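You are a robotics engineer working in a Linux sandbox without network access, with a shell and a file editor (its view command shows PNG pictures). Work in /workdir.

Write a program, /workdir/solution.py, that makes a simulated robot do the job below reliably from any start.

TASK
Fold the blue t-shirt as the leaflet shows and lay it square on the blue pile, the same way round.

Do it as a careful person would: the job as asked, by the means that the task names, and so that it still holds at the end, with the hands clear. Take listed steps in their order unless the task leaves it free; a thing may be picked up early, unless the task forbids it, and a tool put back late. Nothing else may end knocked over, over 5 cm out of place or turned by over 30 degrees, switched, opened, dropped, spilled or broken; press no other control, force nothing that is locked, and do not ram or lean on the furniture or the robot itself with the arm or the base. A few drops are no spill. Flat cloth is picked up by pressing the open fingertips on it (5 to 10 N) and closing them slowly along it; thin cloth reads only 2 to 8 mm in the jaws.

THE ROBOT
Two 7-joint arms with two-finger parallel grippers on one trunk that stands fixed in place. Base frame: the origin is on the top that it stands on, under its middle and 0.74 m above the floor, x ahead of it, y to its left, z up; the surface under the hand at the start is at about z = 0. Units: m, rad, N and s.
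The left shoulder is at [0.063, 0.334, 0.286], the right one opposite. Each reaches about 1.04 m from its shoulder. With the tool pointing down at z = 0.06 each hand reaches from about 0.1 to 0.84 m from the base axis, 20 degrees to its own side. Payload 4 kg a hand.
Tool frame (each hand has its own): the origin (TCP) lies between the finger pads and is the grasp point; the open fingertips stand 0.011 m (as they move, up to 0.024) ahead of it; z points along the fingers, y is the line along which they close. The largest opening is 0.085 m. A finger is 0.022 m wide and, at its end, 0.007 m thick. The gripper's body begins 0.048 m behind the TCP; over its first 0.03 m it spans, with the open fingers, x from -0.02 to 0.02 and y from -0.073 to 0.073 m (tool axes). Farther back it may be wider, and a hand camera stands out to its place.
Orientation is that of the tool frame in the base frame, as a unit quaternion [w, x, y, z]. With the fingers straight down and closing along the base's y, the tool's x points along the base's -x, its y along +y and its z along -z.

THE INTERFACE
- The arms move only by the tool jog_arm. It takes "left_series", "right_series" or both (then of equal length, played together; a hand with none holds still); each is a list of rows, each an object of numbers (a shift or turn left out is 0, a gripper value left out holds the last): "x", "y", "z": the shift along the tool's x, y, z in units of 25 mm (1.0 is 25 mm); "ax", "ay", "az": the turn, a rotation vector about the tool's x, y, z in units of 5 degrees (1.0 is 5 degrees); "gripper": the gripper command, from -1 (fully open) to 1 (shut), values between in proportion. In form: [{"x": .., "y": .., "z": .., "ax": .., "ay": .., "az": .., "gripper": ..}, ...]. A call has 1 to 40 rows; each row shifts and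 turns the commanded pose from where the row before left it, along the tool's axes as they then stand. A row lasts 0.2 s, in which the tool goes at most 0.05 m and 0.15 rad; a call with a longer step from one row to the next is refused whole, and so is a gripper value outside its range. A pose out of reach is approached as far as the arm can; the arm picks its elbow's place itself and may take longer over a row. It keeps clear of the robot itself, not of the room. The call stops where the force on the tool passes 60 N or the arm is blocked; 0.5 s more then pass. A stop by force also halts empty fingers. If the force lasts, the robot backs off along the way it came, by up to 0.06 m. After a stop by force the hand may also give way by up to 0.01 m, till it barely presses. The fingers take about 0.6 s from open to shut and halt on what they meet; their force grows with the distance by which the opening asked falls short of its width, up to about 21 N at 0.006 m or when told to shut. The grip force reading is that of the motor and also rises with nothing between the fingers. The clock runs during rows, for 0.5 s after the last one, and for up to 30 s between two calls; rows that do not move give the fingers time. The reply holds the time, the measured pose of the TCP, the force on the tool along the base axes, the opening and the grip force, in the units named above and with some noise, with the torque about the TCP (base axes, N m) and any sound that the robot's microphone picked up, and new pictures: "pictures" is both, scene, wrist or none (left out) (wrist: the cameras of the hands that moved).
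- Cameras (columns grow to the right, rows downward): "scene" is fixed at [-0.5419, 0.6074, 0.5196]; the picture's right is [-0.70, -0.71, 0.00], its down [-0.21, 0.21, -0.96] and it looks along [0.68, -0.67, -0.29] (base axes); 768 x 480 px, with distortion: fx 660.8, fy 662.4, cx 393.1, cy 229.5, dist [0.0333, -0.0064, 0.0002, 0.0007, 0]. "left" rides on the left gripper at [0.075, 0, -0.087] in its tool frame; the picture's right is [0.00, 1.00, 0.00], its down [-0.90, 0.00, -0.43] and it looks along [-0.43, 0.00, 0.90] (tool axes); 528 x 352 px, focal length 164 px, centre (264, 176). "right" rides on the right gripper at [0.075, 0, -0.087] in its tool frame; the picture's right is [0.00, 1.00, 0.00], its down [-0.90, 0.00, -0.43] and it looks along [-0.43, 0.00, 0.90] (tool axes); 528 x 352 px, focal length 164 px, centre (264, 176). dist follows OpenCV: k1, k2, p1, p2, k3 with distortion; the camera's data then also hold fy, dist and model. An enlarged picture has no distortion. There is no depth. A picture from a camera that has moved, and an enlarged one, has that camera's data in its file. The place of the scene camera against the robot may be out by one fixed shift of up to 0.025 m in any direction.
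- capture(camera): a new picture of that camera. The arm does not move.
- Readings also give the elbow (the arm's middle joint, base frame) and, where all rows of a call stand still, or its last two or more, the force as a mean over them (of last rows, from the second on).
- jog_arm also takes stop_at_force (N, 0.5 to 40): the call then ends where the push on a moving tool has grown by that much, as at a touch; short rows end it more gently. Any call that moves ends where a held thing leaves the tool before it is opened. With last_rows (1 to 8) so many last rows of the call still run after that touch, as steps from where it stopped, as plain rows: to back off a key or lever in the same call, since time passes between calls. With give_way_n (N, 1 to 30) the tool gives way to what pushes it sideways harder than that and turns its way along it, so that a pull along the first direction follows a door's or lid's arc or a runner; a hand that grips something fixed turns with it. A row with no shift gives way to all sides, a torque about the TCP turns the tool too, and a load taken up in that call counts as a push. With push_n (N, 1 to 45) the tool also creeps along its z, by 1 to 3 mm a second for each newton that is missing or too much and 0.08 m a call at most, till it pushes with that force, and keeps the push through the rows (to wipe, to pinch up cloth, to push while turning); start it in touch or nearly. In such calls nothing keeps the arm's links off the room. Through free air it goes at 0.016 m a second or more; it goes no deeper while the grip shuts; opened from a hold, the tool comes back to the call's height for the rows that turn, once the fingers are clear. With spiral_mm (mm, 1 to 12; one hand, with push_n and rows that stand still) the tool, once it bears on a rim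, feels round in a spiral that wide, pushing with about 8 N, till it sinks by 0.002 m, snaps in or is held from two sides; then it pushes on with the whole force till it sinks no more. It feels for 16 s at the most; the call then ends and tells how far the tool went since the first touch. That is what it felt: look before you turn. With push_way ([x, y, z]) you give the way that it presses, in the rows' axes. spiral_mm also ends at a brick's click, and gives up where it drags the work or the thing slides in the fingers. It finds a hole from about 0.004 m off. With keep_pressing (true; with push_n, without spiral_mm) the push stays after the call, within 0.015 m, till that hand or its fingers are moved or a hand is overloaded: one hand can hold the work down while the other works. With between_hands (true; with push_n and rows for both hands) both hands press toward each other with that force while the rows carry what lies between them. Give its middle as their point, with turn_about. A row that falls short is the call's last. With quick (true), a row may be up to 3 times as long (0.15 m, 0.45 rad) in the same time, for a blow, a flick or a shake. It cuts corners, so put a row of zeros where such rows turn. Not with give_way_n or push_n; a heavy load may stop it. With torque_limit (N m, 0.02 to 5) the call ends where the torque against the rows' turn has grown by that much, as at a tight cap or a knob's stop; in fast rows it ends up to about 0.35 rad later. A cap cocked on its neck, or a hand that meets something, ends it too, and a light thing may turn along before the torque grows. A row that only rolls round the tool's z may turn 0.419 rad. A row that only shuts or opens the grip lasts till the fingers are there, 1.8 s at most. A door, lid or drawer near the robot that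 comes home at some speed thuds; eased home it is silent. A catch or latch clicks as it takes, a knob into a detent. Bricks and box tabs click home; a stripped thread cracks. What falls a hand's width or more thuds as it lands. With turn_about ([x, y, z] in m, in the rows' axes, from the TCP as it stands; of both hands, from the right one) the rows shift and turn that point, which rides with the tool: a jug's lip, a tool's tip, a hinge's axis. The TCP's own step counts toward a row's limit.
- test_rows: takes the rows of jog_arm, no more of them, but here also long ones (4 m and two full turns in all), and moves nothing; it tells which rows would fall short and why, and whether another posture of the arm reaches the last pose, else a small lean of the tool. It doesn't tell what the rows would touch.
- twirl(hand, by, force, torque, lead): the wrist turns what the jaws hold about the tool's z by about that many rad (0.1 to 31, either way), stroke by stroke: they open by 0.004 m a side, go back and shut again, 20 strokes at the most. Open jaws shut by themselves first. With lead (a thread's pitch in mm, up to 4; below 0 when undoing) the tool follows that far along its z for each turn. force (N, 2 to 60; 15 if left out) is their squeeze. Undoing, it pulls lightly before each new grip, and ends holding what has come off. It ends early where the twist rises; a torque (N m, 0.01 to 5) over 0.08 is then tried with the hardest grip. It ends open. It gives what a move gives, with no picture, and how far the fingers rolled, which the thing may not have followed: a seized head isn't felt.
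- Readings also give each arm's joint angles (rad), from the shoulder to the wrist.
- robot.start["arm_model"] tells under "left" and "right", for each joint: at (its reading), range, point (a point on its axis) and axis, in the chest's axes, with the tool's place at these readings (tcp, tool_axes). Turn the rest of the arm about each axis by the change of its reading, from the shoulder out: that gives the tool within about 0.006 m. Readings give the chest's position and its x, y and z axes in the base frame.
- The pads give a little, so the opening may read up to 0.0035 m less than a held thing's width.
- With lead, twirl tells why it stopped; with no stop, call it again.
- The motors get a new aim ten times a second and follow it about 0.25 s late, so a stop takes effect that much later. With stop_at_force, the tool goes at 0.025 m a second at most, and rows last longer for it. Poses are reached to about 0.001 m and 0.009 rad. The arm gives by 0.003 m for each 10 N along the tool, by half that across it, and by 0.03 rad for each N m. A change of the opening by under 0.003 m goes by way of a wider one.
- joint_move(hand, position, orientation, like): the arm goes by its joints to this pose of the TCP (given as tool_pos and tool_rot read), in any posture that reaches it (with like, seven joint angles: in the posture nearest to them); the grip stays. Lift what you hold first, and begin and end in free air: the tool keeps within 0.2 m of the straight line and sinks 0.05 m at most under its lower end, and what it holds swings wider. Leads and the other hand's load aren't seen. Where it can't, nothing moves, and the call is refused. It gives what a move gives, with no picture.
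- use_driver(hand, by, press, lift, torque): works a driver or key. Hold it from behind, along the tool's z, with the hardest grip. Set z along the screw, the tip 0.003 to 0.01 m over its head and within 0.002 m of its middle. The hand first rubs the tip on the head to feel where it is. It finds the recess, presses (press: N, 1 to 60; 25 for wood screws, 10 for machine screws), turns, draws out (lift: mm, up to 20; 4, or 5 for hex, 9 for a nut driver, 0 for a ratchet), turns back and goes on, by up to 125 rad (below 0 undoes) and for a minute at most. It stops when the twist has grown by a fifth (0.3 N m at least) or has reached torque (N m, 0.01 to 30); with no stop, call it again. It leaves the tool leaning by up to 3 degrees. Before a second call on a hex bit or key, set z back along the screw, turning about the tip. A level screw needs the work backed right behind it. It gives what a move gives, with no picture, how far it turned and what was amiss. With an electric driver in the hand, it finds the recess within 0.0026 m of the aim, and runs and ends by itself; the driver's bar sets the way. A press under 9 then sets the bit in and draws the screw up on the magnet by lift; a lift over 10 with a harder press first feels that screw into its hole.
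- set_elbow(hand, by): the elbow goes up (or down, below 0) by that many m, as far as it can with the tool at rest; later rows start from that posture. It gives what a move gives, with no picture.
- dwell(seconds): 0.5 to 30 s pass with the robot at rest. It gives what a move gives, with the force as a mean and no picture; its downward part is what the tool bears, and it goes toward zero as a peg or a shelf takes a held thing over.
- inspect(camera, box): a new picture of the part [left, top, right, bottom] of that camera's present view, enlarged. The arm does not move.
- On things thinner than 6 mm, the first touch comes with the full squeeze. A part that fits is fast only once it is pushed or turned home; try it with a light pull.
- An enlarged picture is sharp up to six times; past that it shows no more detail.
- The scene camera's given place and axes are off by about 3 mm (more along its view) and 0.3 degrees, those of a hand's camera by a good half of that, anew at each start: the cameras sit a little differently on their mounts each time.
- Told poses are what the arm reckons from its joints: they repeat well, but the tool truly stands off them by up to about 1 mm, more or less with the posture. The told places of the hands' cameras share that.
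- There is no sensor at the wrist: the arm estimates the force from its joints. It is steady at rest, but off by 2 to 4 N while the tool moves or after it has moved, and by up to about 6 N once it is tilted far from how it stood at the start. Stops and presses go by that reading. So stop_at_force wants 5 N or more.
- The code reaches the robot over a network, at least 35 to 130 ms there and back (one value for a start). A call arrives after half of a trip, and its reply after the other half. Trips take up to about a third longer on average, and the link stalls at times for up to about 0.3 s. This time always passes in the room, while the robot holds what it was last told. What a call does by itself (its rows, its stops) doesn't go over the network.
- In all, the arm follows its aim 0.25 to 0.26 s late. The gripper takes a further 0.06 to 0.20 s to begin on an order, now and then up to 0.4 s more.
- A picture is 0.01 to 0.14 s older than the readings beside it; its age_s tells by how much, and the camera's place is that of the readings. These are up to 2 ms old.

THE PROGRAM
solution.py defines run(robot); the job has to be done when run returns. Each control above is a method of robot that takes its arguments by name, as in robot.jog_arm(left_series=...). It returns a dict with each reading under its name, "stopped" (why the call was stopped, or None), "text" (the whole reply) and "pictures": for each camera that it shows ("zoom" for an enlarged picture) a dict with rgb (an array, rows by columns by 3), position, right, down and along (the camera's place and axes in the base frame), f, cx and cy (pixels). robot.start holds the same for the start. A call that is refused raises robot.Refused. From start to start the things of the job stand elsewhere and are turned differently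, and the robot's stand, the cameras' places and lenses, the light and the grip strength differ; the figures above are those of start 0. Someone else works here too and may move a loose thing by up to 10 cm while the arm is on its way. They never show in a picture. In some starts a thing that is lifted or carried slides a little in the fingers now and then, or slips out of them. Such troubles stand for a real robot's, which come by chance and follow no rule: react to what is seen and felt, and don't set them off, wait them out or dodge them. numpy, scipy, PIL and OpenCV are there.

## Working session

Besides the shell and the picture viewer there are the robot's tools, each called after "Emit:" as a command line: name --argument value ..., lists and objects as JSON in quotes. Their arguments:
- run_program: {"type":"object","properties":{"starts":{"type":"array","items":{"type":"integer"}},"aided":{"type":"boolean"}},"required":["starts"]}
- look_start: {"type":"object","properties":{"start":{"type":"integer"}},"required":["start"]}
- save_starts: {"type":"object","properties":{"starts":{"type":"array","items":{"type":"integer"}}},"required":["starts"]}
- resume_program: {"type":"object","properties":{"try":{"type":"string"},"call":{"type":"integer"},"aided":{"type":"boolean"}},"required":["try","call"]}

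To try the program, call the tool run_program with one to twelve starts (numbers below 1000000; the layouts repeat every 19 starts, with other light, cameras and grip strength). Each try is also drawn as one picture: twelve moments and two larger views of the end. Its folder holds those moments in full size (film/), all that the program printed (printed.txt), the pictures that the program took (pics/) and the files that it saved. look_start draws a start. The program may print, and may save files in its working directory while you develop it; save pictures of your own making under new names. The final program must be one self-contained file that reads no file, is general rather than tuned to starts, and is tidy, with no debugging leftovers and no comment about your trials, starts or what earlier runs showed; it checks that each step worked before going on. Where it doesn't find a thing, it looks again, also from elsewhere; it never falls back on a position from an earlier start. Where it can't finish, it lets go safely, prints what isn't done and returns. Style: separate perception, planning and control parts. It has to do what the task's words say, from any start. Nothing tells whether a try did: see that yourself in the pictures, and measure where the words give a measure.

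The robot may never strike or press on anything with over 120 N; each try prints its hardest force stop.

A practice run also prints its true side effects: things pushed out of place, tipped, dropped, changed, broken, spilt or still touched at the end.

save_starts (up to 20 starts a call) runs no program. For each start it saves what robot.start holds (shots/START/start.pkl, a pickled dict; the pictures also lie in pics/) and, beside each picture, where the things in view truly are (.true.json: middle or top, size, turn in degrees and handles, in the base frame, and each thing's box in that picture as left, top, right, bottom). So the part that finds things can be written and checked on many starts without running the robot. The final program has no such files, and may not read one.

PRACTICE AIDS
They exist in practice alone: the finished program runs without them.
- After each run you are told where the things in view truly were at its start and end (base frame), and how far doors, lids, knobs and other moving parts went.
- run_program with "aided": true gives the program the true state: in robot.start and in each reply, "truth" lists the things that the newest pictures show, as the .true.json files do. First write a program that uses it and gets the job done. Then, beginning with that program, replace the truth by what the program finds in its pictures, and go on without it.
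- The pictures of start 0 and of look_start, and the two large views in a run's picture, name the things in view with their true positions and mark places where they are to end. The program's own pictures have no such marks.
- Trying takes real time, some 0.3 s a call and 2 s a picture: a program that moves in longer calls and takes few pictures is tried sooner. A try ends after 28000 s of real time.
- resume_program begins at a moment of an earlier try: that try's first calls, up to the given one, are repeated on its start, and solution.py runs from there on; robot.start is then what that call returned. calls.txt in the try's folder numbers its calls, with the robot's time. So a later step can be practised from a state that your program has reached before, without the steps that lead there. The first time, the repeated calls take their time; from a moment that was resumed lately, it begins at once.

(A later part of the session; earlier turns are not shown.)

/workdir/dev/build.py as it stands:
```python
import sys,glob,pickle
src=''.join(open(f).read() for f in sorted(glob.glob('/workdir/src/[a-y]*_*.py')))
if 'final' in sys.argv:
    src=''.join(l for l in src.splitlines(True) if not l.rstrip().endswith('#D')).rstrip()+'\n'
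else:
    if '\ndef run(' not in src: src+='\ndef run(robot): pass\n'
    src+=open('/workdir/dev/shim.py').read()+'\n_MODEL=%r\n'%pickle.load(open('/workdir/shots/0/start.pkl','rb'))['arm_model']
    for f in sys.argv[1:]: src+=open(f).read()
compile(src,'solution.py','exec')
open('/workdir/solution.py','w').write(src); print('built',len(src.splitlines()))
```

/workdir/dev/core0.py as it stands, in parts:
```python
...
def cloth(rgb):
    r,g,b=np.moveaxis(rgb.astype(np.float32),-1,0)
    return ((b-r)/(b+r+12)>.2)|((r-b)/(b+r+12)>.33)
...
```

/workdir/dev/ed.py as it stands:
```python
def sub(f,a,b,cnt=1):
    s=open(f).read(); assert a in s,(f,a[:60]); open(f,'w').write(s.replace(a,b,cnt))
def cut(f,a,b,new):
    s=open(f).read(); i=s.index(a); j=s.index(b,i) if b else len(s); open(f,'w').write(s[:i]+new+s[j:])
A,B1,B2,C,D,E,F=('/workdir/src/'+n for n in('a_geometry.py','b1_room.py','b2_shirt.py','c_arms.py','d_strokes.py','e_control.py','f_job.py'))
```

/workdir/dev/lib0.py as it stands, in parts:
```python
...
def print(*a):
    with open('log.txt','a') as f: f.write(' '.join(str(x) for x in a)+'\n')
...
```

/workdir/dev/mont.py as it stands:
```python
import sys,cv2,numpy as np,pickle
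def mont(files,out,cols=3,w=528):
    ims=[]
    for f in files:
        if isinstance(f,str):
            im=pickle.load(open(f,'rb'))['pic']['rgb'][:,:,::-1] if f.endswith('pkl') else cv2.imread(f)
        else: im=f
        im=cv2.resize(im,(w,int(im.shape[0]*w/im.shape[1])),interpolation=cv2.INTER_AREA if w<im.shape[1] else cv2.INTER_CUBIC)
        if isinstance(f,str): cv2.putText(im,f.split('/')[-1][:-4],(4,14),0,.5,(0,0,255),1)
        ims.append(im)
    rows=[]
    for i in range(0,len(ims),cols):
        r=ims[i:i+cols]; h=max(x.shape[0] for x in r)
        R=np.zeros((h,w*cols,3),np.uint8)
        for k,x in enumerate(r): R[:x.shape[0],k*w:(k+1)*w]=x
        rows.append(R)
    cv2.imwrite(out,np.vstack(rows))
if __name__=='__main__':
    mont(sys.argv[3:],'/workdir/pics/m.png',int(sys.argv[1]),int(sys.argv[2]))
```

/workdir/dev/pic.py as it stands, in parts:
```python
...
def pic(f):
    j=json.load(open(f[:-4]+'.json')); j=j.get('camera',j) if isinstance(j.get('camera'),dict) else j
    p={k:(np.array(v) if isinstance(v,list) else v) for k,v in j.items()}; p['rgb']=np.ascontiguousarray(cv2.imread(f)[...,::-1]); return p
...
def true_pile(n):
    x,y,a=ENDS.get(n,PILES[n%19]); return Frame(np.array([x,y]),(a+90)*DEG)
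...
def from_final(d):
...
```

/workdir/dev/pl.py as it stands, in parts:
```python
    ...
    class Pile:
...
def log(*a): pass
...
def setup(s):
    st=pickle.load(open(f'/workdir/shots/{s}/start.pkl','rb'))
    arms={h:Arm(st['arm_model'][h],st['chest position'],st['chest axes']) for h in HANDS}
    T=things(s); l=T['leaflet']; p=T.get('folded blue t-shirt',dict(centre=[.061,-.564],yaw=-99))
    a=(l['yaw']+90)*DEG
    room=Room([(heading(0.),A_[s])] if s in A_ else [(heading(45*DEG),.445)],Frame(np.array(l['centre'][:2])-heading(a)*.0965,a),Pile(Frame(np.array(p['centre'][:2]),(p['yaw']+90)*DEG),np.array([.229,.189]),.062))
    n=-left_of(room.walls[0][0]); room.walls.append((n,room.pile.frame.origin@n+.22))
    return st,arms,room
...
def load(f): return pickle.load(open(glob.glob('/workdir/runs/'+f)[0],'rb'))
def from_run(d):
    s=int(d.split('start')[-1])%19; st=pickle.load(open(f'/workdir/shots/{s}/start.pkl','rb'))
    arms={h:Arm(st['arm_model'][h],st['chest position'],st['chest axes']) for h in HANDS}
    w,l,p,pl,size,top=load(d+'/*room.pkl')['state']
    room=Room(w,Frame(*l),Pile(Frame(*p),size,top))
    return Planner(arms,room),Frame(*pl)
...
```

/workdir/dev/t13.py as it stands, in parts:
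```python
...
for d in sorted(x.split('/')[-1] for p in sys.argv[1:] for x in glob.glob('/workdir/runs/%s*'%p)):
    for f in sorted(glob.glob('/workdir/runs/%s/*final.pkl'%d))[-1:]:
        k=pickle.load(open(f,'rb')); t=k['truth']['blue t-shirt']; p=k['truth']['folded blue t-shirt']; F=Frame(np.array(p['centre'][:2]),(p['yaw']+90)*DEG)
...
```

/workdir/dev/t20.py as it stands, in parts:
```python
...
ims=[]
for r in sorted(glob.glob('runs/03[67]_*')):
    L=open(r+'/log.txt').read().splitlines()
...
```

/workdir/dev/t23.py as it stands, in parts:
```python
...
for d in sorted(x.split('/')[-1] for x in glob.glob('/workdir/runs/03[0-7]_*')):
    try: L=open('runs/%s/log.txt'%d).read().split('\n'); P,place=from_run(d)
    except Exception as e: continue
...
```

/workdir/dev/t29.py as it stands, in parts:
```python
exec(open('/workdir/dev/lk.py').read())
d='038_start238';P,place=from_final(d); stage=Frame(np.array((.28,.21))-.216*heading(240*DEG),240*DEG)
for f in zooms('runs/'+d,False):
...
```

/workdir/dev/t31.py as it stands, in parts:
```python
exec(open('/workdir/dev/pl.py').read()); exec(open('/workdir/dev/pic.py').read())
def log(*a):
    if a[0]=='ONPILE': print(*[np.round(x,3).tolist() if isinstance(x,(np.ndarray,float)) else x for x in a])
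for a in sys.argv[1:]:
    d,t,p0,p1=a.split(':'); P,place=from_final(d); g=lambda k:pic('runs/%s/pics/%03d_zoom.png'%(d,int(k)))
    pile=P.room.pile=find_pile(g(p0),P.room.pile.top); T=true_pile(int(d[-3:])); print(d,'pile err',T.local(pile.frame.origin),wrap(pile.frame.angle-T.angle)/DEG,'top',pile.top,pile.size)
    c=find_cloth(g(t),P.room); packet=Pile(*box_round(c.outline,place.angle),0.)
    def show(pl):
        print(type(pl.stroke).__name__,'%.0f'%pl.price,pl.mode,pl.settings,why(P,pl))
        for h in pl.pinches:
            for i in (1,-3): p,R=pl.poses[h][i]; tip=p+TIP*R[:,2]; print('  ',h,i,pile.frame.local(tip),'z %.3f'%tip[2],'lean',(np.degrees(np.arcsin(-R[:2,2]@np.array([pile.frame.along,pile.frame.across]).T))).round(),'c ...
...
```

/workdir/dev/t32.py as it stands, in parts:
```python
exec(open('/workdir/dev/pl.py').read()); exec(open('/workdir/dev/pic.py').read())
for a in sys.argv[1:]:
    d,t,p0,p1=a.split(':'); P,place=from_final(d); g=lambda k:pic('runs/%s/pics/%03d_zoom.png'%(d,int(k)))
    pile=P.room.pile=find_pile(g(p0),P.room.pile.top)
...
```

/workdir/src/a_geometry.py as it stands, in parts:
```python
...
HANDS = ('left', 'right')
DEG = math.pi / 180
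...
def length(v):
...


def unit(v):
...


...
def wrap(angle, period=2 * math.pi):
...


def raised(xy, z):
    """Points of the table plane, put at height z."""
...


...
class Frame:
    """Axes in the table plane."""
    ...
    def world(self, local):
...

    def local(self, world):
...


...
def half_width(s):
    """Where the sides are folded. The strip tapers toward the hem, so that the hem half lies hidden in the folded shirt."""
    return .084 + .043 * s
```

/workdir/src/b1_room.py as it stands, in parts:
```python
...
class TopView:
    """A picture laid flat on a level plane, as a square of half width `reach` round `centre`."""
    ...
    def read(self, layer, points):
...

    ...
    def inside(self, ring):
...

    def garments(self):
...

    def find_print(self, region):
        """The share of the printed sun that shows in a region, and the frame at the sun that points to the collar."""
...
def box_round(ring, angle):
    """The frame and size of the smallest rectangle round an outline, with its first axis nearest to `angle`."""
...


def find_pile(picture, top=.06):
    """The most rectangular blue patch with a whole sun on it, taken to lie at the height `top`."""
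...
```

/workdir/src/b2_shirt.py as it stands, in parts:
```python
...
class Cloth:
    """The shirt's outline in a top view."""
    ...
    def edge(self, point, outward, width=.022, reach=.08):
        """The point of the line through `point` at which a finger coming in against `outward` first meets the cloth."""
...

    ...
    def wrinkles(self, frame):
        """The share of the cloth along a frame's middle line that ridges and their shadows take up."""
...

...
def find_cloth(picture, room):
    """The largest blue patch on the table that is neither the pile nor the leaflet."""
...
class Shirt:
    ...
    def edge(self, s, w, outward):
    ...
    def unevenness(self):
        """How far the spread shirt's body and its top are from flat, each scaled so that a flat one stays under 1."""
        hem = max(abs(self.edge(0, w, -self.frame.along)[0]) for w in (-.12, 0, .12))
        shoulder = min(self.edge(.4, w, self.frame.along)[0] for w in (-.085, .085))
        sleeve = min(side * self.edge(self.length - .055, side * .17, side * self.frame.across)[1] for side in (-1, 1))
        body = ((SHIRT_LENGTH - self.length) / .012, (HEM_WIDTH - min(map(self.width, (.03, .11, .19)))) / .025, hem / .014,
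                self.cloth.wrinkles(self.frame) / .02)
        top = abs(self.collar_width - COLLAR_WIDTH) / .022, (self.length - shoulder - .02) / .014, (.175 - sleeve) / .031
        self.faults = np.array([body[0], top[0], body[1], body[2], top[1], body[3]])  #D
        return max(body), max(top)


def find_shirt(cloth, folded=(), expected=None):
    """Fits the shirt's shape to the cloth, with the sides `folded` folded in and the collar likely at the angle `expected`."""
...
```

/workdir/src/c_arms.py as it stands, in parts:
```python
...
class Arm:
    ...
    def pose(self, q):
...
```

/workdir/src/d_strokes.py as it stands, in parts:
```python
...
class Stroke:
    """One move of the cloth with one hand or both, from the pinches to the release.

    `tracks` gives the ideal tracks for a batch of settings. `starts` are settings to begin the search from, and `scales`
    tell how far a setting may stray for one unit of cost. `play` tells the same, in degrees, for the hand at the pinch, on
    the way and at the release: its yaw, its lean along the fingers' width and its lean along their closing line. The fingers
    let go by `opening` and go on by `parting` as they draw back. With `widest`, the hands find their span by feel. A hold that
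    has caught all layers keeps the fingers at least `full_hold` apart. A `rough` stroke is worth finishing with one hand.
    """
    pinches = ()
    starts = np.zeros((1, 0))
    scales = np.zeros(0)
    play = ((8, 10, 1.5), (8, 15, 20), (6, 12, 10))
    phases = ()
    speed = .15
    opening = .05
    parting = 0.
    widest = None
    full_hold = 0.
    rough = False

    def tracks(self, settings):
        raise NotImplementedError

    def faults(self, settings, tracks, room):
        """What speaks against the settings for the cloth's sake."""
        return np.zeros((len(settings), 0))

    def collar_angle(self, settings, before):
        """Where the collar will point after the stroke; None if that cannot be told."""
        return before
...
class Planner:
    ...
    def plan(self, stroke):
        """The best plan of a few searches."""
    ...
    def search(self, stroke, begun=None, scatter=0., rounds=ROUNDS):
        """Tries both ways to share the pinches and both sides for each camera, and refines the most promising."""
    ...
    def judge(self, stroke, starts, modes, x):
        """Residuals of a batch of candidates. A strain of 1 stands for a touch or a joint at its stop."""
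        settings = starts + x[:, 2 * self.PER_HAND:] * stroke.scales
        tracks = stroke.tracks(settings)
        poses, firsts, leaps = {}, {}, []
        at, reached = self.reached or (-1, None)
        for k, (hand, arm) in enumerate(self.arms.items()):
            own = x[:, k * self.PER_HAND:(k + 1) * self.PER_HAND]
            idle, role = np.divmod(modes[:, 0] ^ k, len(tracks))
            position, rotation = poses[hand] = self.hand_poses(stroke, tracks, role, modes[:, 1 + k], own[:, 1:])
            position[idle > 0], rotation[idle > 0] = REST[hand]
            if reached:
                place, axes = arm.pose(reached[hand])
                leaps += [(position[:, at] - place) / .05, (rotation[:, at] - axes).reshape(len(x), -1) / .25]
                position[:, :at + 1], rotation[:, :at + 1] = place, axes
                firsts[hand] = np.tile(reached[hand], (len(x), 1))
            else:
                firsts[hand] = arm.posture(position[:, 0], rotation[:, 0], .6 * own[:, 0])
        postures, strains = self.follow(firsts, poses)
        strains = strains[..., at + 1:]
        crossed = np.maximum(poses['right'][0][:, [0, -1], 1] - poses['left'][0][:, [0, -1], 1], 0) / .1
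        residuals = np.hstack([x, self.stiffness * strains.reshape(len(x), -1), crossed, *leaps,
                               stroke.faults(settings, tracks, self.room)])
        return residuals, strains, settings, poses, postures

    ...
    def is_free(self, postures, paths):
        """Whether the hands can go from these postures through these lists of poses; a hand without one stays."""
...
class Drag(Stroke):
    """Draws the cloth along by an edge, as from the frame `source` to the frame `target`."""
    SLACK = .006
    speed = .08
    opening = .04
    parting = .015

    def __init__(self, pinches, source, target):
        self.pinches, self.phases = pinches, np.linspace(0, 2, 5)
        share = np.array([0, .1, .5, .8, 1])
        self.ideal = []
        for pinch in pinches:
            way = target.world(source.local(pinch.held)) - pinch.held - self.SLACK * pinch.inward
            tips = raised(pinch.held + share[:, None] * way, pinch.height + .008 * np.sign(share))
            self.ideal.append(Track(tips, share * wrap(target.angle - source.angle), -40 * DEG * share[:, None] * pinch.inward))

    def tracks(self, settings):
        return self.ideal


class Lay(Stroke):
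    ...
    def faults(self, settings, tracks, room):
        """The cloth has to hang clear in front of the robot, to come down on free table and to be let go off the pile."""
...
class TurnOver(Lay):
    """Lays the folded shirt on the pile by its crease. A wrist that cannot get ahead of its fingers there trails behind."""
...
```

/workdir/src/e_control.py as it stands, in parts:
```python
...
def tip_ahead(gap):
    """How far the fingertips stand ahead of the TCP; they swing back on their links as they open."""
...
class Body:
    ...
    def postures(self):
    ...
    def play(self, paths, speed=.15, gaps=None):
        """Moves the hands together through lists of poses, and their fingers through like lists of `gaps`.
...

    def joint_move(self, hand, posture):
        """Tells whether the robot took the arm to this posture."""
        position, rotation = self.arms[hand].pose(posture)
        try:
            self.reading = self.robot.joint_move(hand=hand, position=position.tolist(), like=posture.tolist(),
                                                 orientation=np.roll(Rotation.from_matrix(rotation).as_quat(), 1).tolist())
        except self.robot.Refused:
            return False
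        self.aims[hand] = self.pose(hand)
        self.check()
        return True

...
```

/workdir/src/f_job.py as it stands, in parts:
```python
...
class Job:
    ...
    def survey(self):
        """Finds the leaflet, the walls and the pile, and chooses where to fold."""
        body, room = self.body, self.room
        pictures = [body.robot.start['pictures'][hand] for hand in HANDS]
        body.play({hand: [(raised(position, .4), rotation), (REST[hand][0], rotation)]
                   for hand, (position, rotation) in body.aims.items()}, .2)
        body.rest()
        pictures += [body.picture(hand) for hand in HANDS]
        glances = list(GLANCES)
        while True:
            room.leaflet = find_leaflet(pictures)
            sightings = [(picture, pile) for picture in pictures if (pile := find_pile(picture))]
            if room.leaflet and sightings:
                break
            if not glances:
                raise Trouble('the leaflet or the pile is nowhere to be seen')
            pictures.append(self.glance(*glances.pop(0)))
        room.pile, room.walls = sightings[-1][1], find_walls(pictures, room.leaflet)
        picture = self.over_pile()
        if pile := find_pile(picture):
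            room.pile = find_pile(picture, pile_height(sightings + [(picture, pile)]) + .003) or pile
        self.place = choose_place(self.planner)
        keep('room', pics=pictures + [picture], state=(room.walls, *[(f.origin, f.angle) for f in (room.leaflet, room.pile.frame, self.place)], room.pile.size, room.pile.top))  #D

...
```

View /workdir/pics/m.png

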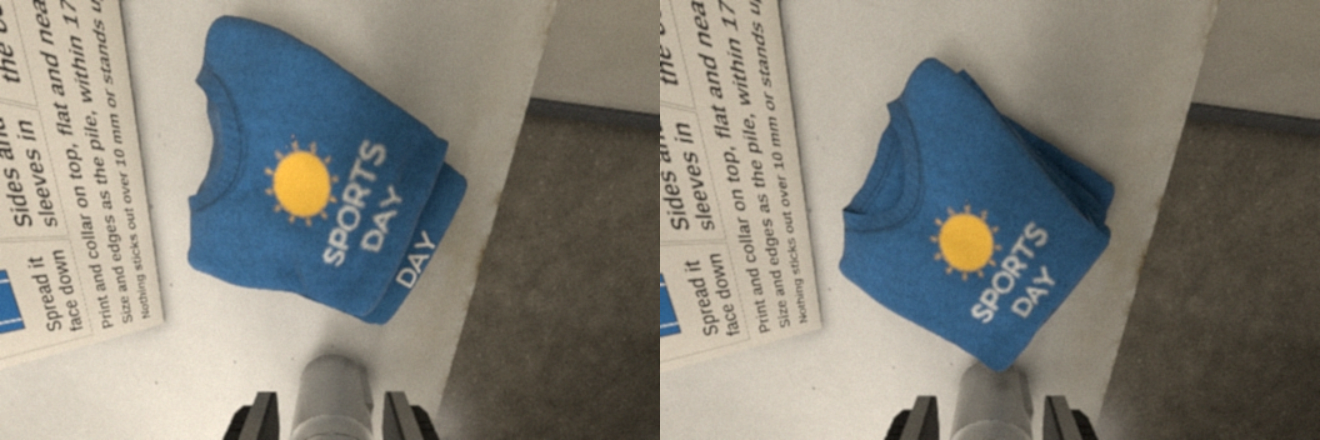

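```bash
cd /workdir; cat > dev/t33.py <<'E'
exec(open('/workdir/dev/pl.py').read()); exec(open('/workdir/dev/pic.py').read())
import re
out=[]
def rec(d,S,pile,packet,p,P):
    n=int(d.split('start')[1]); T=true_pile(n)
    v=TopView(p,pile.frame.origin,.25,.08); ring=max(v.garments(),key=area); sh,pr=v.find_print(v.inside(ring))
    if not pr: return
    c=Cloth(v,ring); F=pile.frame; e=[F.local(c.edge(F.world((-.11,w)),-F.along))[0] for w in(.06,-.06)]; l=F.local(ring)
    B,size=box_round(ring,F.angle)
    print(d[:3],n,'L%d'%(n%19),'short %3.0f'%(S[0]*1000),'leans',np.round(np.array(S[7:9])/DEG),'top %d'%(pile.top*1000),'pileerr %.1f'%(wrap(F.angle-T.angle)/DEG),'| print %3.0f'%(wrap(pr.angle-F.angle)/DEG),'sun',(1000*F.local(pr.origin)).round(),'crease',(1000*np.array(e)).round(),'s',(1000*np.array([l[:,0].min(),l[:,0].max()])).round(),'w',(1000*np.array([l[:,1].min(),l[:,1].max()])).round(),'packet',(packet.size*1000).round(),flush=True)
if sys.argv[1]=='a':
  for d in sorted(x[5:] for x in glob.glob('runs/03[67]_*')):
    L=open('runs/%s/log.txt'%d).read(); m=re.search(r'PLAN TurnOver cost \S+ strain \S+ \[.*?\] (\[.*?\])',L); f=sorted(glob.glob('runs/%s/*final.pkl'%d))
    if not(m and f): continue
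    P,place=from_run(d); sz=eval(re.search(r'PACKET (\[.*?\])',L)[1])
    rec(d,eval(m[1]),P.room.pile,Pile(None,np.array(sz),0),pickle.load(open(f[0],'rb'))['pics'][0],P)
for a in sys.argv[2:]:
    n,t,p0,p1=a.split(':'); d='038_start'+n; g=lambda k:pic('runs/%s/pics/%03d_zoom.png'%(d,int(k)))
    _cp=choose_place
    def choose_place(P): return Frame(np.zeros(2),260*DEG)
    P,place=from_final(d)
    pile=P.room.pile=find_pile(g(p0),P.room.pile.top); c=find_cloth(g(t),P.room); packet=Pile(*box_round(c.outline,place.angle),0.)
    rec(d,P.plan(TurnOver(packet,pile,c.edge)).settings,pile,packet,g(p1),P)
E
python dev/t33.py a 228:132:134:153 230:139:141:160 231:214:216:236 232:183:185:203 236:183:185:203 236:427:429:446 > /tmp/a.txt & python dev/t33.py b 240:128:130:149 241:196:198:216 242:252:254:272 244:314:316:333 246:210:212:230 258:133:135:155 > /tmp/b.txt; wait; cat /tmp/a.txt /tmp/b.txt | tr -d '.'
```

```text
036 113 L18 short  -0 leans [-23  35] top 57 pileerr 10 | print   5 sun [3 7] crease [-109 -104] s [-110  124] w [-110  100] packet [227 201]
036 239 L11 short -35 leans [-42  35] top 61 pileerr 18 | print   6 sun [23  6] crease [ -98 -101] s [-102  133] w [-92 100] packet [228 204]
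036 95 L0 short  -1 leans [-46  33] top 57 pileerr 10 | print   2 sun [ 9 -9] crease [-109 -103] s [-109  122] w [-100   99] packet [226 196]
036 98 L3 short -44 leans [-55  35] top 56 pileerr 07 | print   2 sun [43 -4] crease [-105 -111] s [-112  132] w [-103  101] packet [220 192]
036 99 L4 short  -0 leans [-19  35] top 55 pileerr 14 | print   1 sun [  4 -18] crease [-106 -107] s [-108  122] w [-113  102] packet [226 205]
037 115 L1 short  -0 leans [ 7 35] top 59 pileerr 04 | print   4 sun [-16  -1] crease [-117 -115] s [-118  107] w [-106  100] packet [218 193]
037 116 L2 short  -0 leans [ 9 35] top 58 pileerr 12 | print   6 sun [-4 -7] crease [-113 -107] s [-114  119] w [-111   84] packet [223 192]
037 117 L3 short -47 leans [-46  35] top 62 pileerr 07 | print   2 sun [32  6] crease [ -99 -100] s [-102  143] w [-87 117] packet [215 205]
037 119 L5 short  -0 leans [-20  35] top 62 pileerr 10 | print   6 sun [-4  9] crease [-118 -111] s [-118  118] w [-99 102] packet [224 191]
037 120 L6 short  -0 leans [-27  35] top 57 pileerr 13 | print   3 sun [-12   4] crease [-121 -112] s [-122  107] w [-94 100] packet [223 180]
037 121 L7 short  -1 leans [-50  35] top 61 pileerr 11 | print   6 sun [-17  -2] crease [-123 -106] s [-124  109] w [-102  101] packet [214 188]
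037 123 L9 short  -0 leans [-18  35] top 58 pileerr 15 | print   2 sun [-12  12] crease [-116 -112] s [-117  114] w [-99 103] packet [219 198]
037 124 L10 short -10 leans [-60  30] top 59 pileerr 17 | print   1 sun [-7  5] crease [-117 -102] s [-117  111] w [-97 103] packet [217 190]
037 128 L14 short  -0 leans [-27  35] top 59 pileerr 10 | print  -8 sun [-25  -0] crease [-108 -112] s [-113  129] w [-96 219] packet [217 193]
037 129 L15 short  -0 leans [-26  35] top 55 pileerr 10 | print   1 sun [ 3 -6] crease [-112 -111] s [-114  119] w [-104   82] packet [228 183]
037 131 L17 short  -0 leans [-19  35] top 55 pileerr 12 | print   1 sun [-9 11] crease [-115 -109] s [-115  108] w [-104  101] packet [221 194]
038 228 L0 short  -2 leans [-45  33] top 55 pileerr 14 | print  -4 sun [2 2] crease [-109 -104] s [-110  115] w [-100   89] packet [222 191]
038 240 L12 short  -0 leans [-22  35] top 51 pileerr 38 | print  -2 sun [-6  1] crease [-105 -110] s [-112  115] w [-111   97] packet [223 199]
038 241 L13 short  -0 leans [-25  35] top 59 pileerr 35 | print  -3 sun [-3 -4] crease [-107 -110] s [-111  116] w [-112   88] packet [220 194]
038 242 L14 short  -0 leans [-26  35] top 57 pileerr 09 | print   1 sun [-8 -6] crease [-105 -106] s [-107  114] w [-100   98] packet [220 181]Traceback (most recent call last):
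  File "/workdir/dev/t33.py", line 21, in <module>
    P,place=from_final(d)
            ~~~~~~~~~~^^^
  File "<string>", line 19, in from_final
  File "<string>", line 301, in find_walls
AttributeError: 'NoneType' object has no attribute 'local'
Traceback (most recent call last):
  File "/workdir/dev/t33.py", line 21, in <module>
    P,place=from_final(d)
            ~~~~~~~~~~^^^
  File "<string>", line 19, in from_final
  File "<string>", line 301, in find_walls
AttributeError: 'NoneType' object has no attribute 'local'
```

```bash
cd /workdir && rm -f runs/038_start2{28,40,41,42}/0_room.pkl; cat > dev/t34.py <<'E'
exec(open('/workdir/dev/pl.py').read()); exec(open('/workdir/dev/pic.py').read())
L={228:[69],230:[80],231:[75,101,128,155],232:[75,101,127],236:[68,94,123,297,322,345,370],240:[69],241:[91,114,140],242:[95,121,147,170,197],244:[72,96,122,236,259],246:[72,96,122,148],258:[71,304,327,352,516,541],238:[359]}
print('len collar width hem shoulder wrinkle | body top')
for n,ks in L.items():
    st,arms,room=setup(n%19)
    for k in ks:
        s=find_shirt(find_cloth(pic('runs/038_start%d/pics/%03d_zoom.png'%(n,k)),room)); u=s.unevenness()
        print(n,k,s.faults.round(1),np.round(u,1),s.frame.origin,round(s.frame.angle/DEG)%360)
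E
python dev/t34.py
```

```text
len collar width hem shoulder wrinkle | body top
228 69 [ 0.1  0.3 -0.2  0.2  0.7  0.7] [0.7 0.7] [0.356 0.226] 268
230 80 [0.3 0.1 0.1 0.3 0.7 0.1] [0.3 0.8] [0.224 0.146] 289
231 75 [ 1.3  2.5 -0.2  0.6 -0.5  1.3] [1.3 2.5] [0.439 0.22 ] 236
231 101 [ 0.7  0.6 -0.4  0.1 -0.   0. ] [0.7 0.6] [0.362 0.267] 248
231 128 [ 0.8  1.3 -0.3  0.4 -0.2  0.4] [0.8 1.3] [0.439 0.226] 235
231 155 [ 0.8  0.2 -0.1  0.2 -0.1  0.5] [0.8 0.2] [0.437 0.225] 233
232 75 [-0.3  0.1  0.6  0.3  0.7  5.3] [5.3 0.7] [0.362 0.165] 251
232 101 [-0.   0.3 -0.2  0.1 -0.1  0. ] [0.1 0.3] [0.268 0.106] 257
232 127 [-0.1  0.5 -0.2  0.1 -0.2  0. ] [0.1 0.5] [0.358 0.125] 248
236 68 [-0.2  0.1  0.1  0.1  0.6  1.4] [1.4 0.6] [0.274 0.178] 260
236 94 [ 0.2  0.6 -0.2  0.1 -0.1  0. ] [0.2 0.6] [0.238 0.131] 263
236 123 [-0.   0.5 -0.1  0.1 -0.   0. ] [0.1 0.5] [0.271 0.175] 259
236 297 [-0.1  0.5  0.9  0.9 -0.1  1.9] [1.9 0.5] [0.225 0.008] 289
236 322 [ 0.4  0.5 -0.2  0.3  0.   1.1] [1.1 0.5] [0.271 0.167] 258
236 345 [ 0.   0.6 -0.1  0.2 -0.1  0.3] [0.3 0.6] [0.254 0.141] 262
236 370 [ 0.1  0.6 -0.2  0.3 -0.1  0.3] [0.3 0.6] [0.273 0.172] 258
240 69 [-0.   0.3  0.   0.2  0.6  0.5] [0.5 0.7] [0.398 0.096] 244
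241 91 [0.  0.5 0.6 0.3 1.  6.1] [6.1 1. ] [0.346 0.112] 264
241 114 [ 2.4  6.6 -0.   0.1 -1.2  0.4] [2.4 6.6] [0.182 0.12 ] 281
241 140 [-0.2  0.5  0.   0.1 -0.   0.1] [0.1 0.5] [0.35  0.115] 261
242 95 [ 0.1  0.1 -0.4  0.1  0.4  1. ] [1.  0.4] [0.326 0.124] 253
242 121 [ 0.3  0.5 -0.1  0.1 -0.1  0.2] [0.3 0.5] [0.281 0.108] 257
242 147 [ 1.9  5.3 -0.2  0.1 -1.3  0. ] [1.9 5.3] [0.325 0.128] 251
242 170 [ 0.5  0.5 -0.   0.2 -0.2  0.1] [0.5 0.5] [0.331 0.06 ] 248
242 197 [ 0.2  0.5 -0.1  0.2 -0.   0. ] [0.2 0.5] [0.32  0.131] 252
244 72 [ 2.2  5.9 -0.   0.3 -1.1  0.2] [2.2 5.9] [0.262 0.143] 281
244 96 [ 4.4 11.  -0.1  0.1 -3.   0. ] [ 4.4 11. ] [0.201 0.113] 287
244 122 [ 0.   0.7 -0.2  0.3 -0.1  0. ] [0.3 0.7] [0.247 0.147] 284
244 236 [ 4.8 10.3 -0.2  0.1 -1.4  3.6] [ 4.8 10.3] [0.212 0.118] 276
244 259 [-0.2  0.9 -0.2  0.2 -0.3  0. ] [0.2 0.9] [0.247 0.147] 283
246 72 [0.5 0.1 0.2 0.3 0.4 1.1] [1.1 0.5] [0.224 0.163] 286
246 96 [0.7 0.3 0.  0.3 0.2 0. ] [0.7 0.3] [0.174 0.127] 288
246 122 [ 0.   0.5 -0.1  0.2 -0.1  0.2] [0.2 1.1] [0.22  0.168] 286
246 148 [ 0.1  0.5 -0.1  0.1  0.1  0. ] [0.1 0.5] [0.222 0.172] 285
258 71 [ 0.4  0.1 -0.1  0.3  0.6  0.3] [0.4 0.6] [0.371 0.187] 264
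258 304 [0.  0.2 0.8 0.3 0.1 3.2] [3.2 1. ] [0.373 0.203] 260
258 327 [ 1.1  0.7  0.1  0.1 -0.1  0.1] [1.1 0.7] [0.33  0.206] 267
258 352 [ 0.2  0.7 -0.   0.1 -0.1  0. ] [0.2 0.7] [0.368 0.189] 263
258 516 [ 5.2 12.   0.2  0.6 -2.6  1.6] [ 5.2 12. ] [0.325 0.199] 268
258 541 [ 0.2  0.6  0.   0.3 -0.2  0. ] [0.3 0.6] [0.367 0.191] 265
238 359 [1.  0.2 0.1 0.3 0.5 1. ] [1.  0.7] [0.453 0.193] 227
```

```bash
cd /workdir && python - <<'E'
exec(open('/workdir/dev/ed.py').read())
sub(A,'return .084 + .043 * s','return .083 + .036 * s')
sub(B2,'self.cloth.wrinkles(self.frame) / .02)','self.cloth.wrinkles(self.frame) / .026)')
sub(D,'''A `rough` stroke is worth finishing with one hand.
''','''A `rough` stroke is worth finishing with one hand.
    `calm` is the cost of a radian of joint motion between two poses.
''')
sub(D,'''    rough = False

''','''    rough = False
    calm = 0.

''')
sub(D,'''        residuals = np.hstack([x, self.stiffness * strains.reshape(len(x), -1), crossed, *leaps,
''','''        if stroke.calm:
            leaps += [stroke.calm * np.diff(postures[hand], axis=1).reshape(len(x), -1) for hand in HANDS]
        residuals = np.hstack([x, self.stiffness * strains.reshape(len(x), -1), crossed, *leaps,
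''')
sub(D,'''    SLACK = .006
    speed = .08
    opening = .04
    parting = .015
''','''    SLACK = .011
    speed, opening, parting, calm = .06, .034, .015, 6.
''')
sub(E,'''    def joint_move(self, hand, posture):''','''    def feel_top(self, hand, spot, guess):
        """The height at which a hand's fingertips, let down in small steps, come to bear on something near a guess."""
        def lowered(height):
            return {hand: [(raised(spot, height + tip_ahead(.03)), start[1])]}

        start, top = self.aims[hand], guess
        if self.planner.is_free(self.postures(), lowered(guess)):
            self.play(lowered(guess + .02), .2, {hand: [.03]})
            unloaded = self.reading[hand + '_wrist_force'][2]
            for height in guess + np.arange(.006, -.013, -.003):
                self.play(lowered(height))
                if self.reading[hand + '_wrist_force'][2] > unloaded + 4:
                    top = self.pose(hand)[0][2] - tip_ahead(.03)
                    break
            self.play({hand: lowered(top + .06)[hand] + [start]}, .2)
        return top

    def joint_move(self, hand, posture):''')
sub(F,'''        self.place = choose_place(self.planner)
''','''        outward = room.pile.frame.origin - body.arms['right'].shoulder[:2]
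        spot = room.pile.frame.origin + unit(outward) * np.clip(.3 - length(outward), 0, .06)
        log('GUESS', room.pile.top)  #D
        room.pile.top = body.feel_top('right', spot, room.pile.top + .004)
        log('TOP', room.pile.top * 1000)  #D
        self.place = choose_place(self.planner)
''')
E
cat > dev/x_touch.py <<'E'
def choose_place(planner): raise KeyboardInterrupt
def experiment(robot):
    job = Job(robot)
    try: job.survey()
    except KeyboardInterrupt: pass
E
python dev/t32.py 038_start258:133:135:155 038_start231:214:216:236 | grep -v "^ \[.*\]\]$" | head -50; python dev/t31.py 038_start258:133:135:155 | tail -3; python dev/build.py dev/x_touch.py
```

```text
over [-1.462 -0.364  0.005  2.061  0.002  1.444  0.005]
[[-1.974  0.243 -0.112  2.039 -0.073  1.176 -0.   ]
 [-1.944  0.436 -0.122  2.292 -0.081  0.728 -0.007]
 [-1.937  0.422 -0.108  2.272 -0.069  0.781 -0.03 ]
 [-2.222  0.484 -0.132  2.244 -0.175  0.846  0.285]
 [-2.379  0.521 -0.136  2.231 -0.216  0.879  0.449]
 [-2.445  0.533 -0.131  2.227 -0.225  0.891  0.512]
 [-2.492  0.473 -0.105  2.127 -0.182  1.06   0.527]
[-3.054 -2.199 -3.054  0.035 -3.054 -2.042 -3.054] [3.054 2.199 3.054 2.531 3.054 2.042 3.054]
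right [-1.974  0.243 -0.112  2.039 -0.073  1.176 -0.   ]
[[-0.024 -0.024 -0.026 -0.029 -0.033 -0.039 -0.046 -0.054 -0.062]
 [ 0.055  0.04   0.025  0.012 -0.001 -0.013 -0.023 -0.031 -0.037]
left [ 0.962  0.401  0.     0.791 -0.     1.95  -0.962]
right [-1.462 -0.364  0.005  2.061  0.002  1.444  0.005]
[[-0.164 -0.142 -0.12  -0.098 -0.078 -0.06  -0.045 -0.033 -0.024]
 [-0.02  -0.022 -0.02  -0.014 -0.005  0.007  0.021  0.038  0.055]
left [ 0.963  0.401  0.002  0.791 -0.001  1.95  -0.961]
over [-1.569 -0.331  0.004  2.043  0.001  1.43   0.004]
[[-2.017  0.28  -0.137  1.935 -0.014  1.17   0.146]
 [-1.992  0.457 -0.132  2.172  0.006  0.756  0.121]
 [-1.993  0.443 -0.124  2.154  0.008  0.796  0.11 ]
 [-2.242  0.523 -0.172  2.076 -0.124  0.899  0.386]
 [-2.375  0.572 -0.193  2.038 -0.182  0.95   0.526]
 [-2.435  0.591 -0.2    2.026 -0.204  0.966  0.584]
 [-2.475  0.552 -0.183  1.912 -0.178  1.126  0.596]
[-3.054 -2.199 -3.054  0.035 -3.054 -2.042 -3.054] [3.054 2.199 3.054 2.531 3.054 2.042 3.054]
right [-2.017  0.28  -0.137  1.935 -0.014  1.17   0.146]
[[-0.009 -0.013 -0.019 -0.026 -0.034 -0.043 -0.053 -0.064 -0.075]
 [ 0.059  0.041  0.023  0.007 -0.009 -0.023 -0.036 -0.047 -0.056]
left [ 0.961  0.401  0.     0.792 -0.     1.949 -0.961]
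right [-1.569 -0.331  0.004  2.043  0.001  1.43   0.004]
[[-0.166 -0.14  -0.113 -0.089 -0.066 -0.046 -0.03  -0.018 -0.009]
 [-0.053 -0.05  -0.043 -0.032 -0.018 -0.001  0.018  0.038  0.059]
left [ 0.963  0.4    0.004  0.792 -0.001  1.949 -0.96 ]
Drag 40 [1 1 0] [] 
   right 1 [-0.05   0.004] z 0.065 lean [ -5. -18.] cam -91
   right -3 [-0.1    0.015] z 0.074 lean [-24. -19.] cam -92
built 2070
```

Emit:
run_program --starts '[11,10,12,18,5,8]' --aided true

```text
start 11: the program ran to its end; ended at 35 s after 14 calls; force stops 0; side effects: none; picture: runs/039_start11/film.png
truly, at the start (base frame, m): blue t-shirt middle [0.193, -0.165, 0.026], its own corners (two of the hem, then the upper outer ends) [[0.21, -0.173, 0.001], [0.183, -0.112, 0.001], [0.165, -0.074, 0.005], [0.251, -0.245, 0.001]], the middle of its top edge [0.206, -0.05, 0.001], 24% lying open; leaflet middle [0.387, -0.605, 0.133], turned -89.0 degrees; folded blue t-shirt middle [0.086, -0.551, 0.052], turned -109.0 degrees; folded blue t-shirt middle [0.094, -0.558, 0.031], turned -108.0 degrees; folded blue t-shirt middle [0.089, -0.549, 0.01], turned -110.0 degrees
truly, at the end (base frame, m): blue t-shirt middle [0.193, -0.165, 0.026], its own corners (two of the hem, then the upper outer ends) [[0.21, -0.173, 0.001], [0.183, -0.112, 0.001], [0.165, -0.074, 0.005], [0.251, -0.245, 0.001]], the middle of its top edge [0.206, -0.05, 0.001], 24% lying open; folded blue t-shirt middle [0.086, -0.551, 0.052], turned -109.0 degrees; folded blue t-shirt middle [0.094, -0.558, 0.031], turned -108.0 degrees; folded blue t-shirt middle [0.089, -0.549, 0.01], turned -110.0 degrees; leaflet middle [0.387, -0.605, 0.133], turned -89.0 degrees

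start 10: the program ran to its end; ended at 38 s after 16 calls; force stops 0; side effects: none; picture: runs/039_start10/film.png
truly, at the start (base frame, m): blue t-shirt middle [0.145, -0.066, 0.026], its own corners (two of the hem, then the upper outer ends) [[0.164, -0.065, 0.001], [0.11, -0.026, 0.001], [0.075, -0.002, 0.005], [0.235, -0.106, 0.001]], the middle of its top edge [0.098, 0.039, 0.001], 24% lying open; leaflet middle [0.422, -0.421, 0.133], turned -74.0 degrees; folded blue t-shirt middle [0.079, -0.586, 0.052], turned -108.0 degrees; folded blue t-shirt middle [0.087, -0.594, 0.031], turned -107.0 degrees; folded blue t-shirt middle [0.083, -0.585, 0.01], turned -109.0 degrees
truly, at the end (base frame, m): blue t-shirt middle [0.145, -0.066, 0.026], its own corners (two of the hem, then the upper outer ends) [[0.164, -0.065, 0.001], [0.11, -0.026, 0.001], [0.075, -0.002, 0.005], [0.235, -0.106, 0.001]], the middle of its top edge [0.098, 0.039, 0.001], 24% lying open; folded blue t-shirt middle [0.079, -0.586, 0.052], turned -108.0 degrees; folded blue t-shirt middle [0.087, -0.594, 0.031], turned -107.0 degrees; folded blue t-shirt middle [0.083, -0.585, 0.01], turned -109.0 degrees; leaflet middle [0.422, -0.421, 0.133], turned -74.0 degrees

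start 12: the program ran to its end; ended at 36 s after 16 calls; force stops 0; side effects: none; picture: runs/039_start12/film.png
truly, at the start (base frame, m): blue t-shirt middle [0.228, -0.141, 0.026], its own corners (two of the hem, then the upper outer ends) [[0.244, -0.132, 0.001], [0.178, -0.123, 0.001], [0.136, -0.118, 0.005], [0.326, -0.135, 0.001]], the middle of its top edge [0.137, -0.071, 0.001], 24% lying open; folded blue t-shirt middle [0.431, -0.547, 0.052], turned -48.0 degrees; folded blue t-shirt middle [0.44, -0.542, 0.031], turned -47.0 degrees; folded blue t-shirt middle [0.434, -0.544, 0.01], turned -49.0 degrees; leaflet middle [0.647, -0.29, 0.133], turned -42.0 degrees
truly, at the end (base frame, m): blue t-shirt middle [0.228, -0.141, 0.026], its own corners (two of the hem, then the upper outer ends) [[0.244, -0.132, 0.001], [0.178, -0.123, 0.001], [0.136, -0.118, 0.005], [0.326, -0.135, 0.001]], the middle of its top edge [0.137, -0.071, 0.001], 24% lying open; folded blue t-shirt middle [0.431, -0.547, 0.052], turned -48.0 degrees; folded blue t-shirt middle [0.44, -0.542, 0.031], turned -47.0 degrees; folded blue t-shirt middle [0.434, -0.544, 0.01], turned -49.0 degrees; leaflet middle [0.647, -0.29, 0.133], turned -42.0 degrees

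start 18: the program ran to its end; ended at 34 s after 14 calls; force stops 0; side effects: none; picture: runs/039_start18/film.png
truly, at the start (base frame, m): blue t-shirt middle [0.223, -0.147, 0.026], its own corners (two of the hem, then the upper outer ends) [[0.242, -0.143, 0.001], [0.182, -0.113, 0.001], [0.144, -0.095, 0.005], [0.319, -0.173, 0.001]], the middle of its top edge [0.161, -0.051, 0.001], 24% lying open; folded blue t-shirt middle [0.464, -0.579, 0.052], turned -46.0 degrees; folded blue t-shirt middle [0.473, -0.572, 0.031], turned -45.0 degrees; folded blue t-shirt middle [0.466, -0.575, 0.01], turned -47.0 degrees; leaflet middle [0.682, -0.337, 0.133], turned -39.0 degrees
truly, at the end (base frame, m): blue t-shirt middle [0.223, -0.147, 0.026], its own corners (two of the hem, then the upper outer ends) [[0.242, -0.143, 0.001], [0.182, -0.113, 0.001], [0.144, -0.095, 0.005], [0.319, -0.173, 0.001]], the middle of its top edge [0.161, -0.051, 0.001], 24% lying open; folded blue t-shirt middle [0.464, -0.579, 0.052], turned -46.0 degrees; folded blue t-shirt middle [0.473, -0.572, 0.031], turned -45.0 degrees; folded blue t-shirt middle [0.466, -0.575, 0.01], turned -47.0 degrees; leaflet middle [0.682, -0.337, 0.133], turned -39.0 degrees

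start 5: the program ran to its end; ended at 34 s after 14 calls; force stops 0; side effects: none; picture: runs/039_start5/film.png
truly, at the start (base frame, m): blue t-shirt middle [0.215, -0.159, 0.026], its own corners (two of the hem, then the upper outer ends) [[0.23, -0.148, 0.001], [0.164, -0.141, 0.001], [0.122, -0.138, 0.005], [0.313, -0.149, 0.001]], the middle of its top edge [0.122, -0.091, 0.001], 24% lying open; folded blue t-shirt middle [0.399, -0.437, 0.052], turned -44.0 degrees; folded blue t-shirt middle [0.408, -0.428, 0.031], turned -43.0 degrees; folded blue t-shirt middle [0.4, -0.431, 0.01], turned -45.0 degrees; leaflet middle [0.679, -0.307, 0.133], turned -35.0 degrees
truly, at the end (base frame, m): blue t-shirt middle [0.215, -0.159, 0.026], its own corners (two of the hem, then the upper outer ends) [[0.23, -0.148, 0.001], [0.164, -0.141, 0.001], [0.122, -0.138, 0.005], [0.313, -0.149, 0.001]], the middle of its top edge [0.122, -0.091, 0.001], 24% lying open; folded blue t-shirt middle [0.399, -0.437, 0.052], turned -44.0 degrees; folded blue t-shirt middle [0.408, -0.428, 0.031], turned -43.0 degrees; folded blue t-shirt middle [0.4, -0.431, 0.01], turned -45.0 degrees; leaflet middle [0.679, -0.307, 0.133], turned -35.0 degrees

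start 8: the program ran to its end; ended at 35 s after 15 calls; force stops 0; side effects: none; picture: runs/039_start8/film.png
truly, at the start (base frame, m): blue t-shirt middle [0.236, -0.145, 0.026], its own corners (two of the hem, then the upper outer ends) [[0.254, -0.14, 0.001], [0.192, -0.115, 0.001], [0.153, -0.1, 0.005], [0.333, -0.164, 0.001]], the middle of its top edge [0.166, -0.054, 0.001], 24% lying open; folded blue t-shirt middle [0.511, -0.522, 0.052], turned -33.0 degrees; folded blue t-shirt middle [0.516, -0.51, 0.031], turned -32.0 degrees; folded blue t-shirt middle [0.508, -0.511, 0.01], turned -35.0 degrees; leaflet middle [0.583, -0.173, 0.133], turned -47.0 degrees
truly, at the end (base frame, m): blue t-shirt middle [0.236, -0.145, 0.026], its own corners (two of the hem, then the upper outer ends) [[0.254, -0.14, 0.001], [0.192, -0.115, 0.001], [0.153, -0.1, 0.005], [0.333, -0.164, 0.001]], the middle of its top edge [0.166, -0.054, 0.001], 24% lying open; folded blue t-shirt middle [0.511, -0.522, 0.052], turned -33.0 degrees; folded blue t-shirt middle [0.516, -0.51, 0.031], turned -32.0 degrees; folded blue t-shirt middle [0.508, -0.511, 0.01], turned -35.0 degrees; leaflet middle [0.583, -0.173, 0.133], turned -47.0 degrees
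```

```bash
cd /workdir; for d in runs/039*; do echo $d; awk '/GUESS/{f=1} f' $d/log.txt | sed 's/.* r \[/[/' | cut -c1-100 | tr '\n' ';'; echo; done; awk '/PLAN Drag/{f=1} f' runs/036_start239/log.txt | grep -v "plan \|KEEP\|] dev" | sed 's/ l \[.* r \[/[/' | cut -c1-150 | head -14
```

```text
runs/039_start10
[7 t28 r25] GUESS 0.062;[0.084, -0.629, 0.109] F[0, 1, -1] g29.5;[0.084, -0.63, 0.096] F[-1, 0, 1] g29.5;[0.084, -0.629, 0.092] F[-2, 0, -2] g29.5;[0.084, -0.629, 0.089] F[-1, -1, -2] g29.5;[0.084, -0.63, 0.086] F[-1, 0, -1] g29.5;[0.084, -0.63, 0.084] F[-1, -1, 2] g29.5;[0.084, -0.63, 0.082] F[-1, -1, 1] g29.5;[0.084, -0.63, 0.08] F[-2, -2, 6] g29.5;[0.082, -0.523, 0.33] F[-3, 1, -1] g29.5;[16 t38 r40] TOP 56.828;[16 t38 r40] END;
runs/039_start11
[7 t26 r24] GUESS 0.058;[0.092, -0.608, 0.104] F[-2, 2, 0] g30.2;[0.092, -0.607, 0.09] F[0, 0, 3] g30.2;[0.092, -0.607, 0.087] F[0, 0, 2] g30.2;[0.092, -0.608, 0.084] F[-1, 1, 2] g30.2;[0.092, -0.608, 0.082] F[-1, 0, 4] g30.2;[0.092, -0.608, 0.081] F[-1, 1, 8] g30.2;[0.085, -0.488, 0.33] F[-1, -1, -1] g30.2;[14 t35 r38] TOP 57.128;[14 t35 r38] END;
runs/039_start12
[7 t26 r25] GUESS 0.062;[0.43, -0.55, 0.11] F[0, 1, 2] g30.4;[0.43, -0.55, 0.096] F[1, 0, -1] g30.0;[0.43, -0.55, 0.093] F[0, 0, 2] g30.0;[0.43, -0.55, 0.09] F[1, 2, 1] g30.4;[0.43, -0.55, 0.088] F[1, 1, 1] g30.4;[0.43, -0.55, 0.085] F[2, 2, 3] g30.4;[0.431, -0.55, 0.083] F[1, 1, 4] g30.4;[0.43, -0.55, 0.081] F[2, 0, 7] g30.4;[0.378, -0.519, 0.331] F[0, -1, 0] g30.4;[16 t36 r40] TOP 57.428;[16 t36 r40] END;
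runs/039_start18
[7 t26 r23] GUESS 0.056;[0.464, -0.579, 0.103] F[-1, 0, 0] g29.9;[0.464, -0.578, 0.09] F[0, 0, 0] g29.9;[0.464, -0.579, 0.087] F[2, 0, 0] g29.9;[0.464, -0.579, 0.085] F[1, 0, 3] g29.9;[0.464, -0.579, 0.083] F[1, 0, 4] g29.9;[0.465, -0.579, 0.081] F[1, 1, 5] g29.9;[0.41, -0.544, 0.33] F[-1, 0, 0] g29.9;[14 t34 r36] TOP 57.428;[14 t34 r36] END;
runs/039_start5
[7 t26 r23] GUESS 0.057;[0.398, -0.438, 0.104] F[-1, 0, 0] g30.0;[0.398, -0.437, 0.09] F[1, 0, 1] g30.0;[0.398, -0.437, 0.087] F[0, 0, 1] g30.0;[0.398, -0.437, 0.085] F[0, 0, 0] g30.0;[0.398, -0.437, 0.082] F[1, 0, 2] g30.0;[0.398, -0.438, 0.081] F[0, 0, 6] g30.0;[0.339, -0.419, 0.331] F[0, 1, 0] g30.0;[14 t34 r36] TOP 57.128;[14 t34 r36] END;
runs/039_start8
[7 t26 r24] GUESS 0.059;[0.51, -0.523, 0.106] F[1, -1, 1] g30.0;[0.51, -0.523, 0.093] F[1, -1, 0] g30.0;[0.51, -0.523, 0.09] F[2, 0, 0] g30.0;[0.51, -0.523, 0.087] F[1, -2, 0] g29.7;[0.51, -0.523, 0.084] F[1, -2, 2] g30.0;[0.511, -0.523, 0.083] F[0, -1, 5] g30.0;[0.51, -0.523, 0.081] F[0, 0, 8] g30.0;[0.454, -0.498, 0.33] F[0, -1, -1] g30.0;[15 t35 r37] TOP 57.228;[15 t35 r37] END;
[155 t428 r3849] PLAN Drag cost 1.7 strain 0.08 [1.0, 1.0, 0.0] [] [[0, 0, 0], [4, 32, 40]]
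[155 t428 r3849] travel ['r', 'l']
[156 t431 r3854]   . joi[-0.003, -0.563, 0.207] F[0, -1, 2] g40.3
[157 t432 r3856]   . jog[-0.016, -0.56, 0.146] F[0, -1, 2] g34.4
[159 t434 r3881]   . jog[-0.012, -0.561, 0.091] F[0, 0, 4] g34.4
[160 t437 r3998]   . jog[0.0, -0.563, 0.106] F[0, -1, 1] g2.1
[160 t437 r3998] GRIP [0.002]
[161 t439 r4089]   . jog[-0.028, -0.543, 0.096] F[-1, -2, 2] g1.7
[163 t440 r4132]   . jog[-0.028, -0.544, 0.095] F[-2, -1, 2] g39.7
[164 t442 r4137]   . jog[-0.103, -0.521, 0.182] F[-1, 0, 3] g39.7
[164 t442 r4137] travel ['r', 'l']
[165 t446 r4145]   . joi[0.077, -0.49, 0.33] F[0, 0, 1] g39.7
[167 t446 r4148] ONPILE [0.017, 0.0] 4 beyond [[0.027, 0.013], [-0.004, 0.001]] sun 1.12
[167 t446 r4149] PLAN Drag cost 1.7 strain 0.08 [1.0, 1.0, 0.0] [] [[0, 0, 0], [5, 32, 40]]
```

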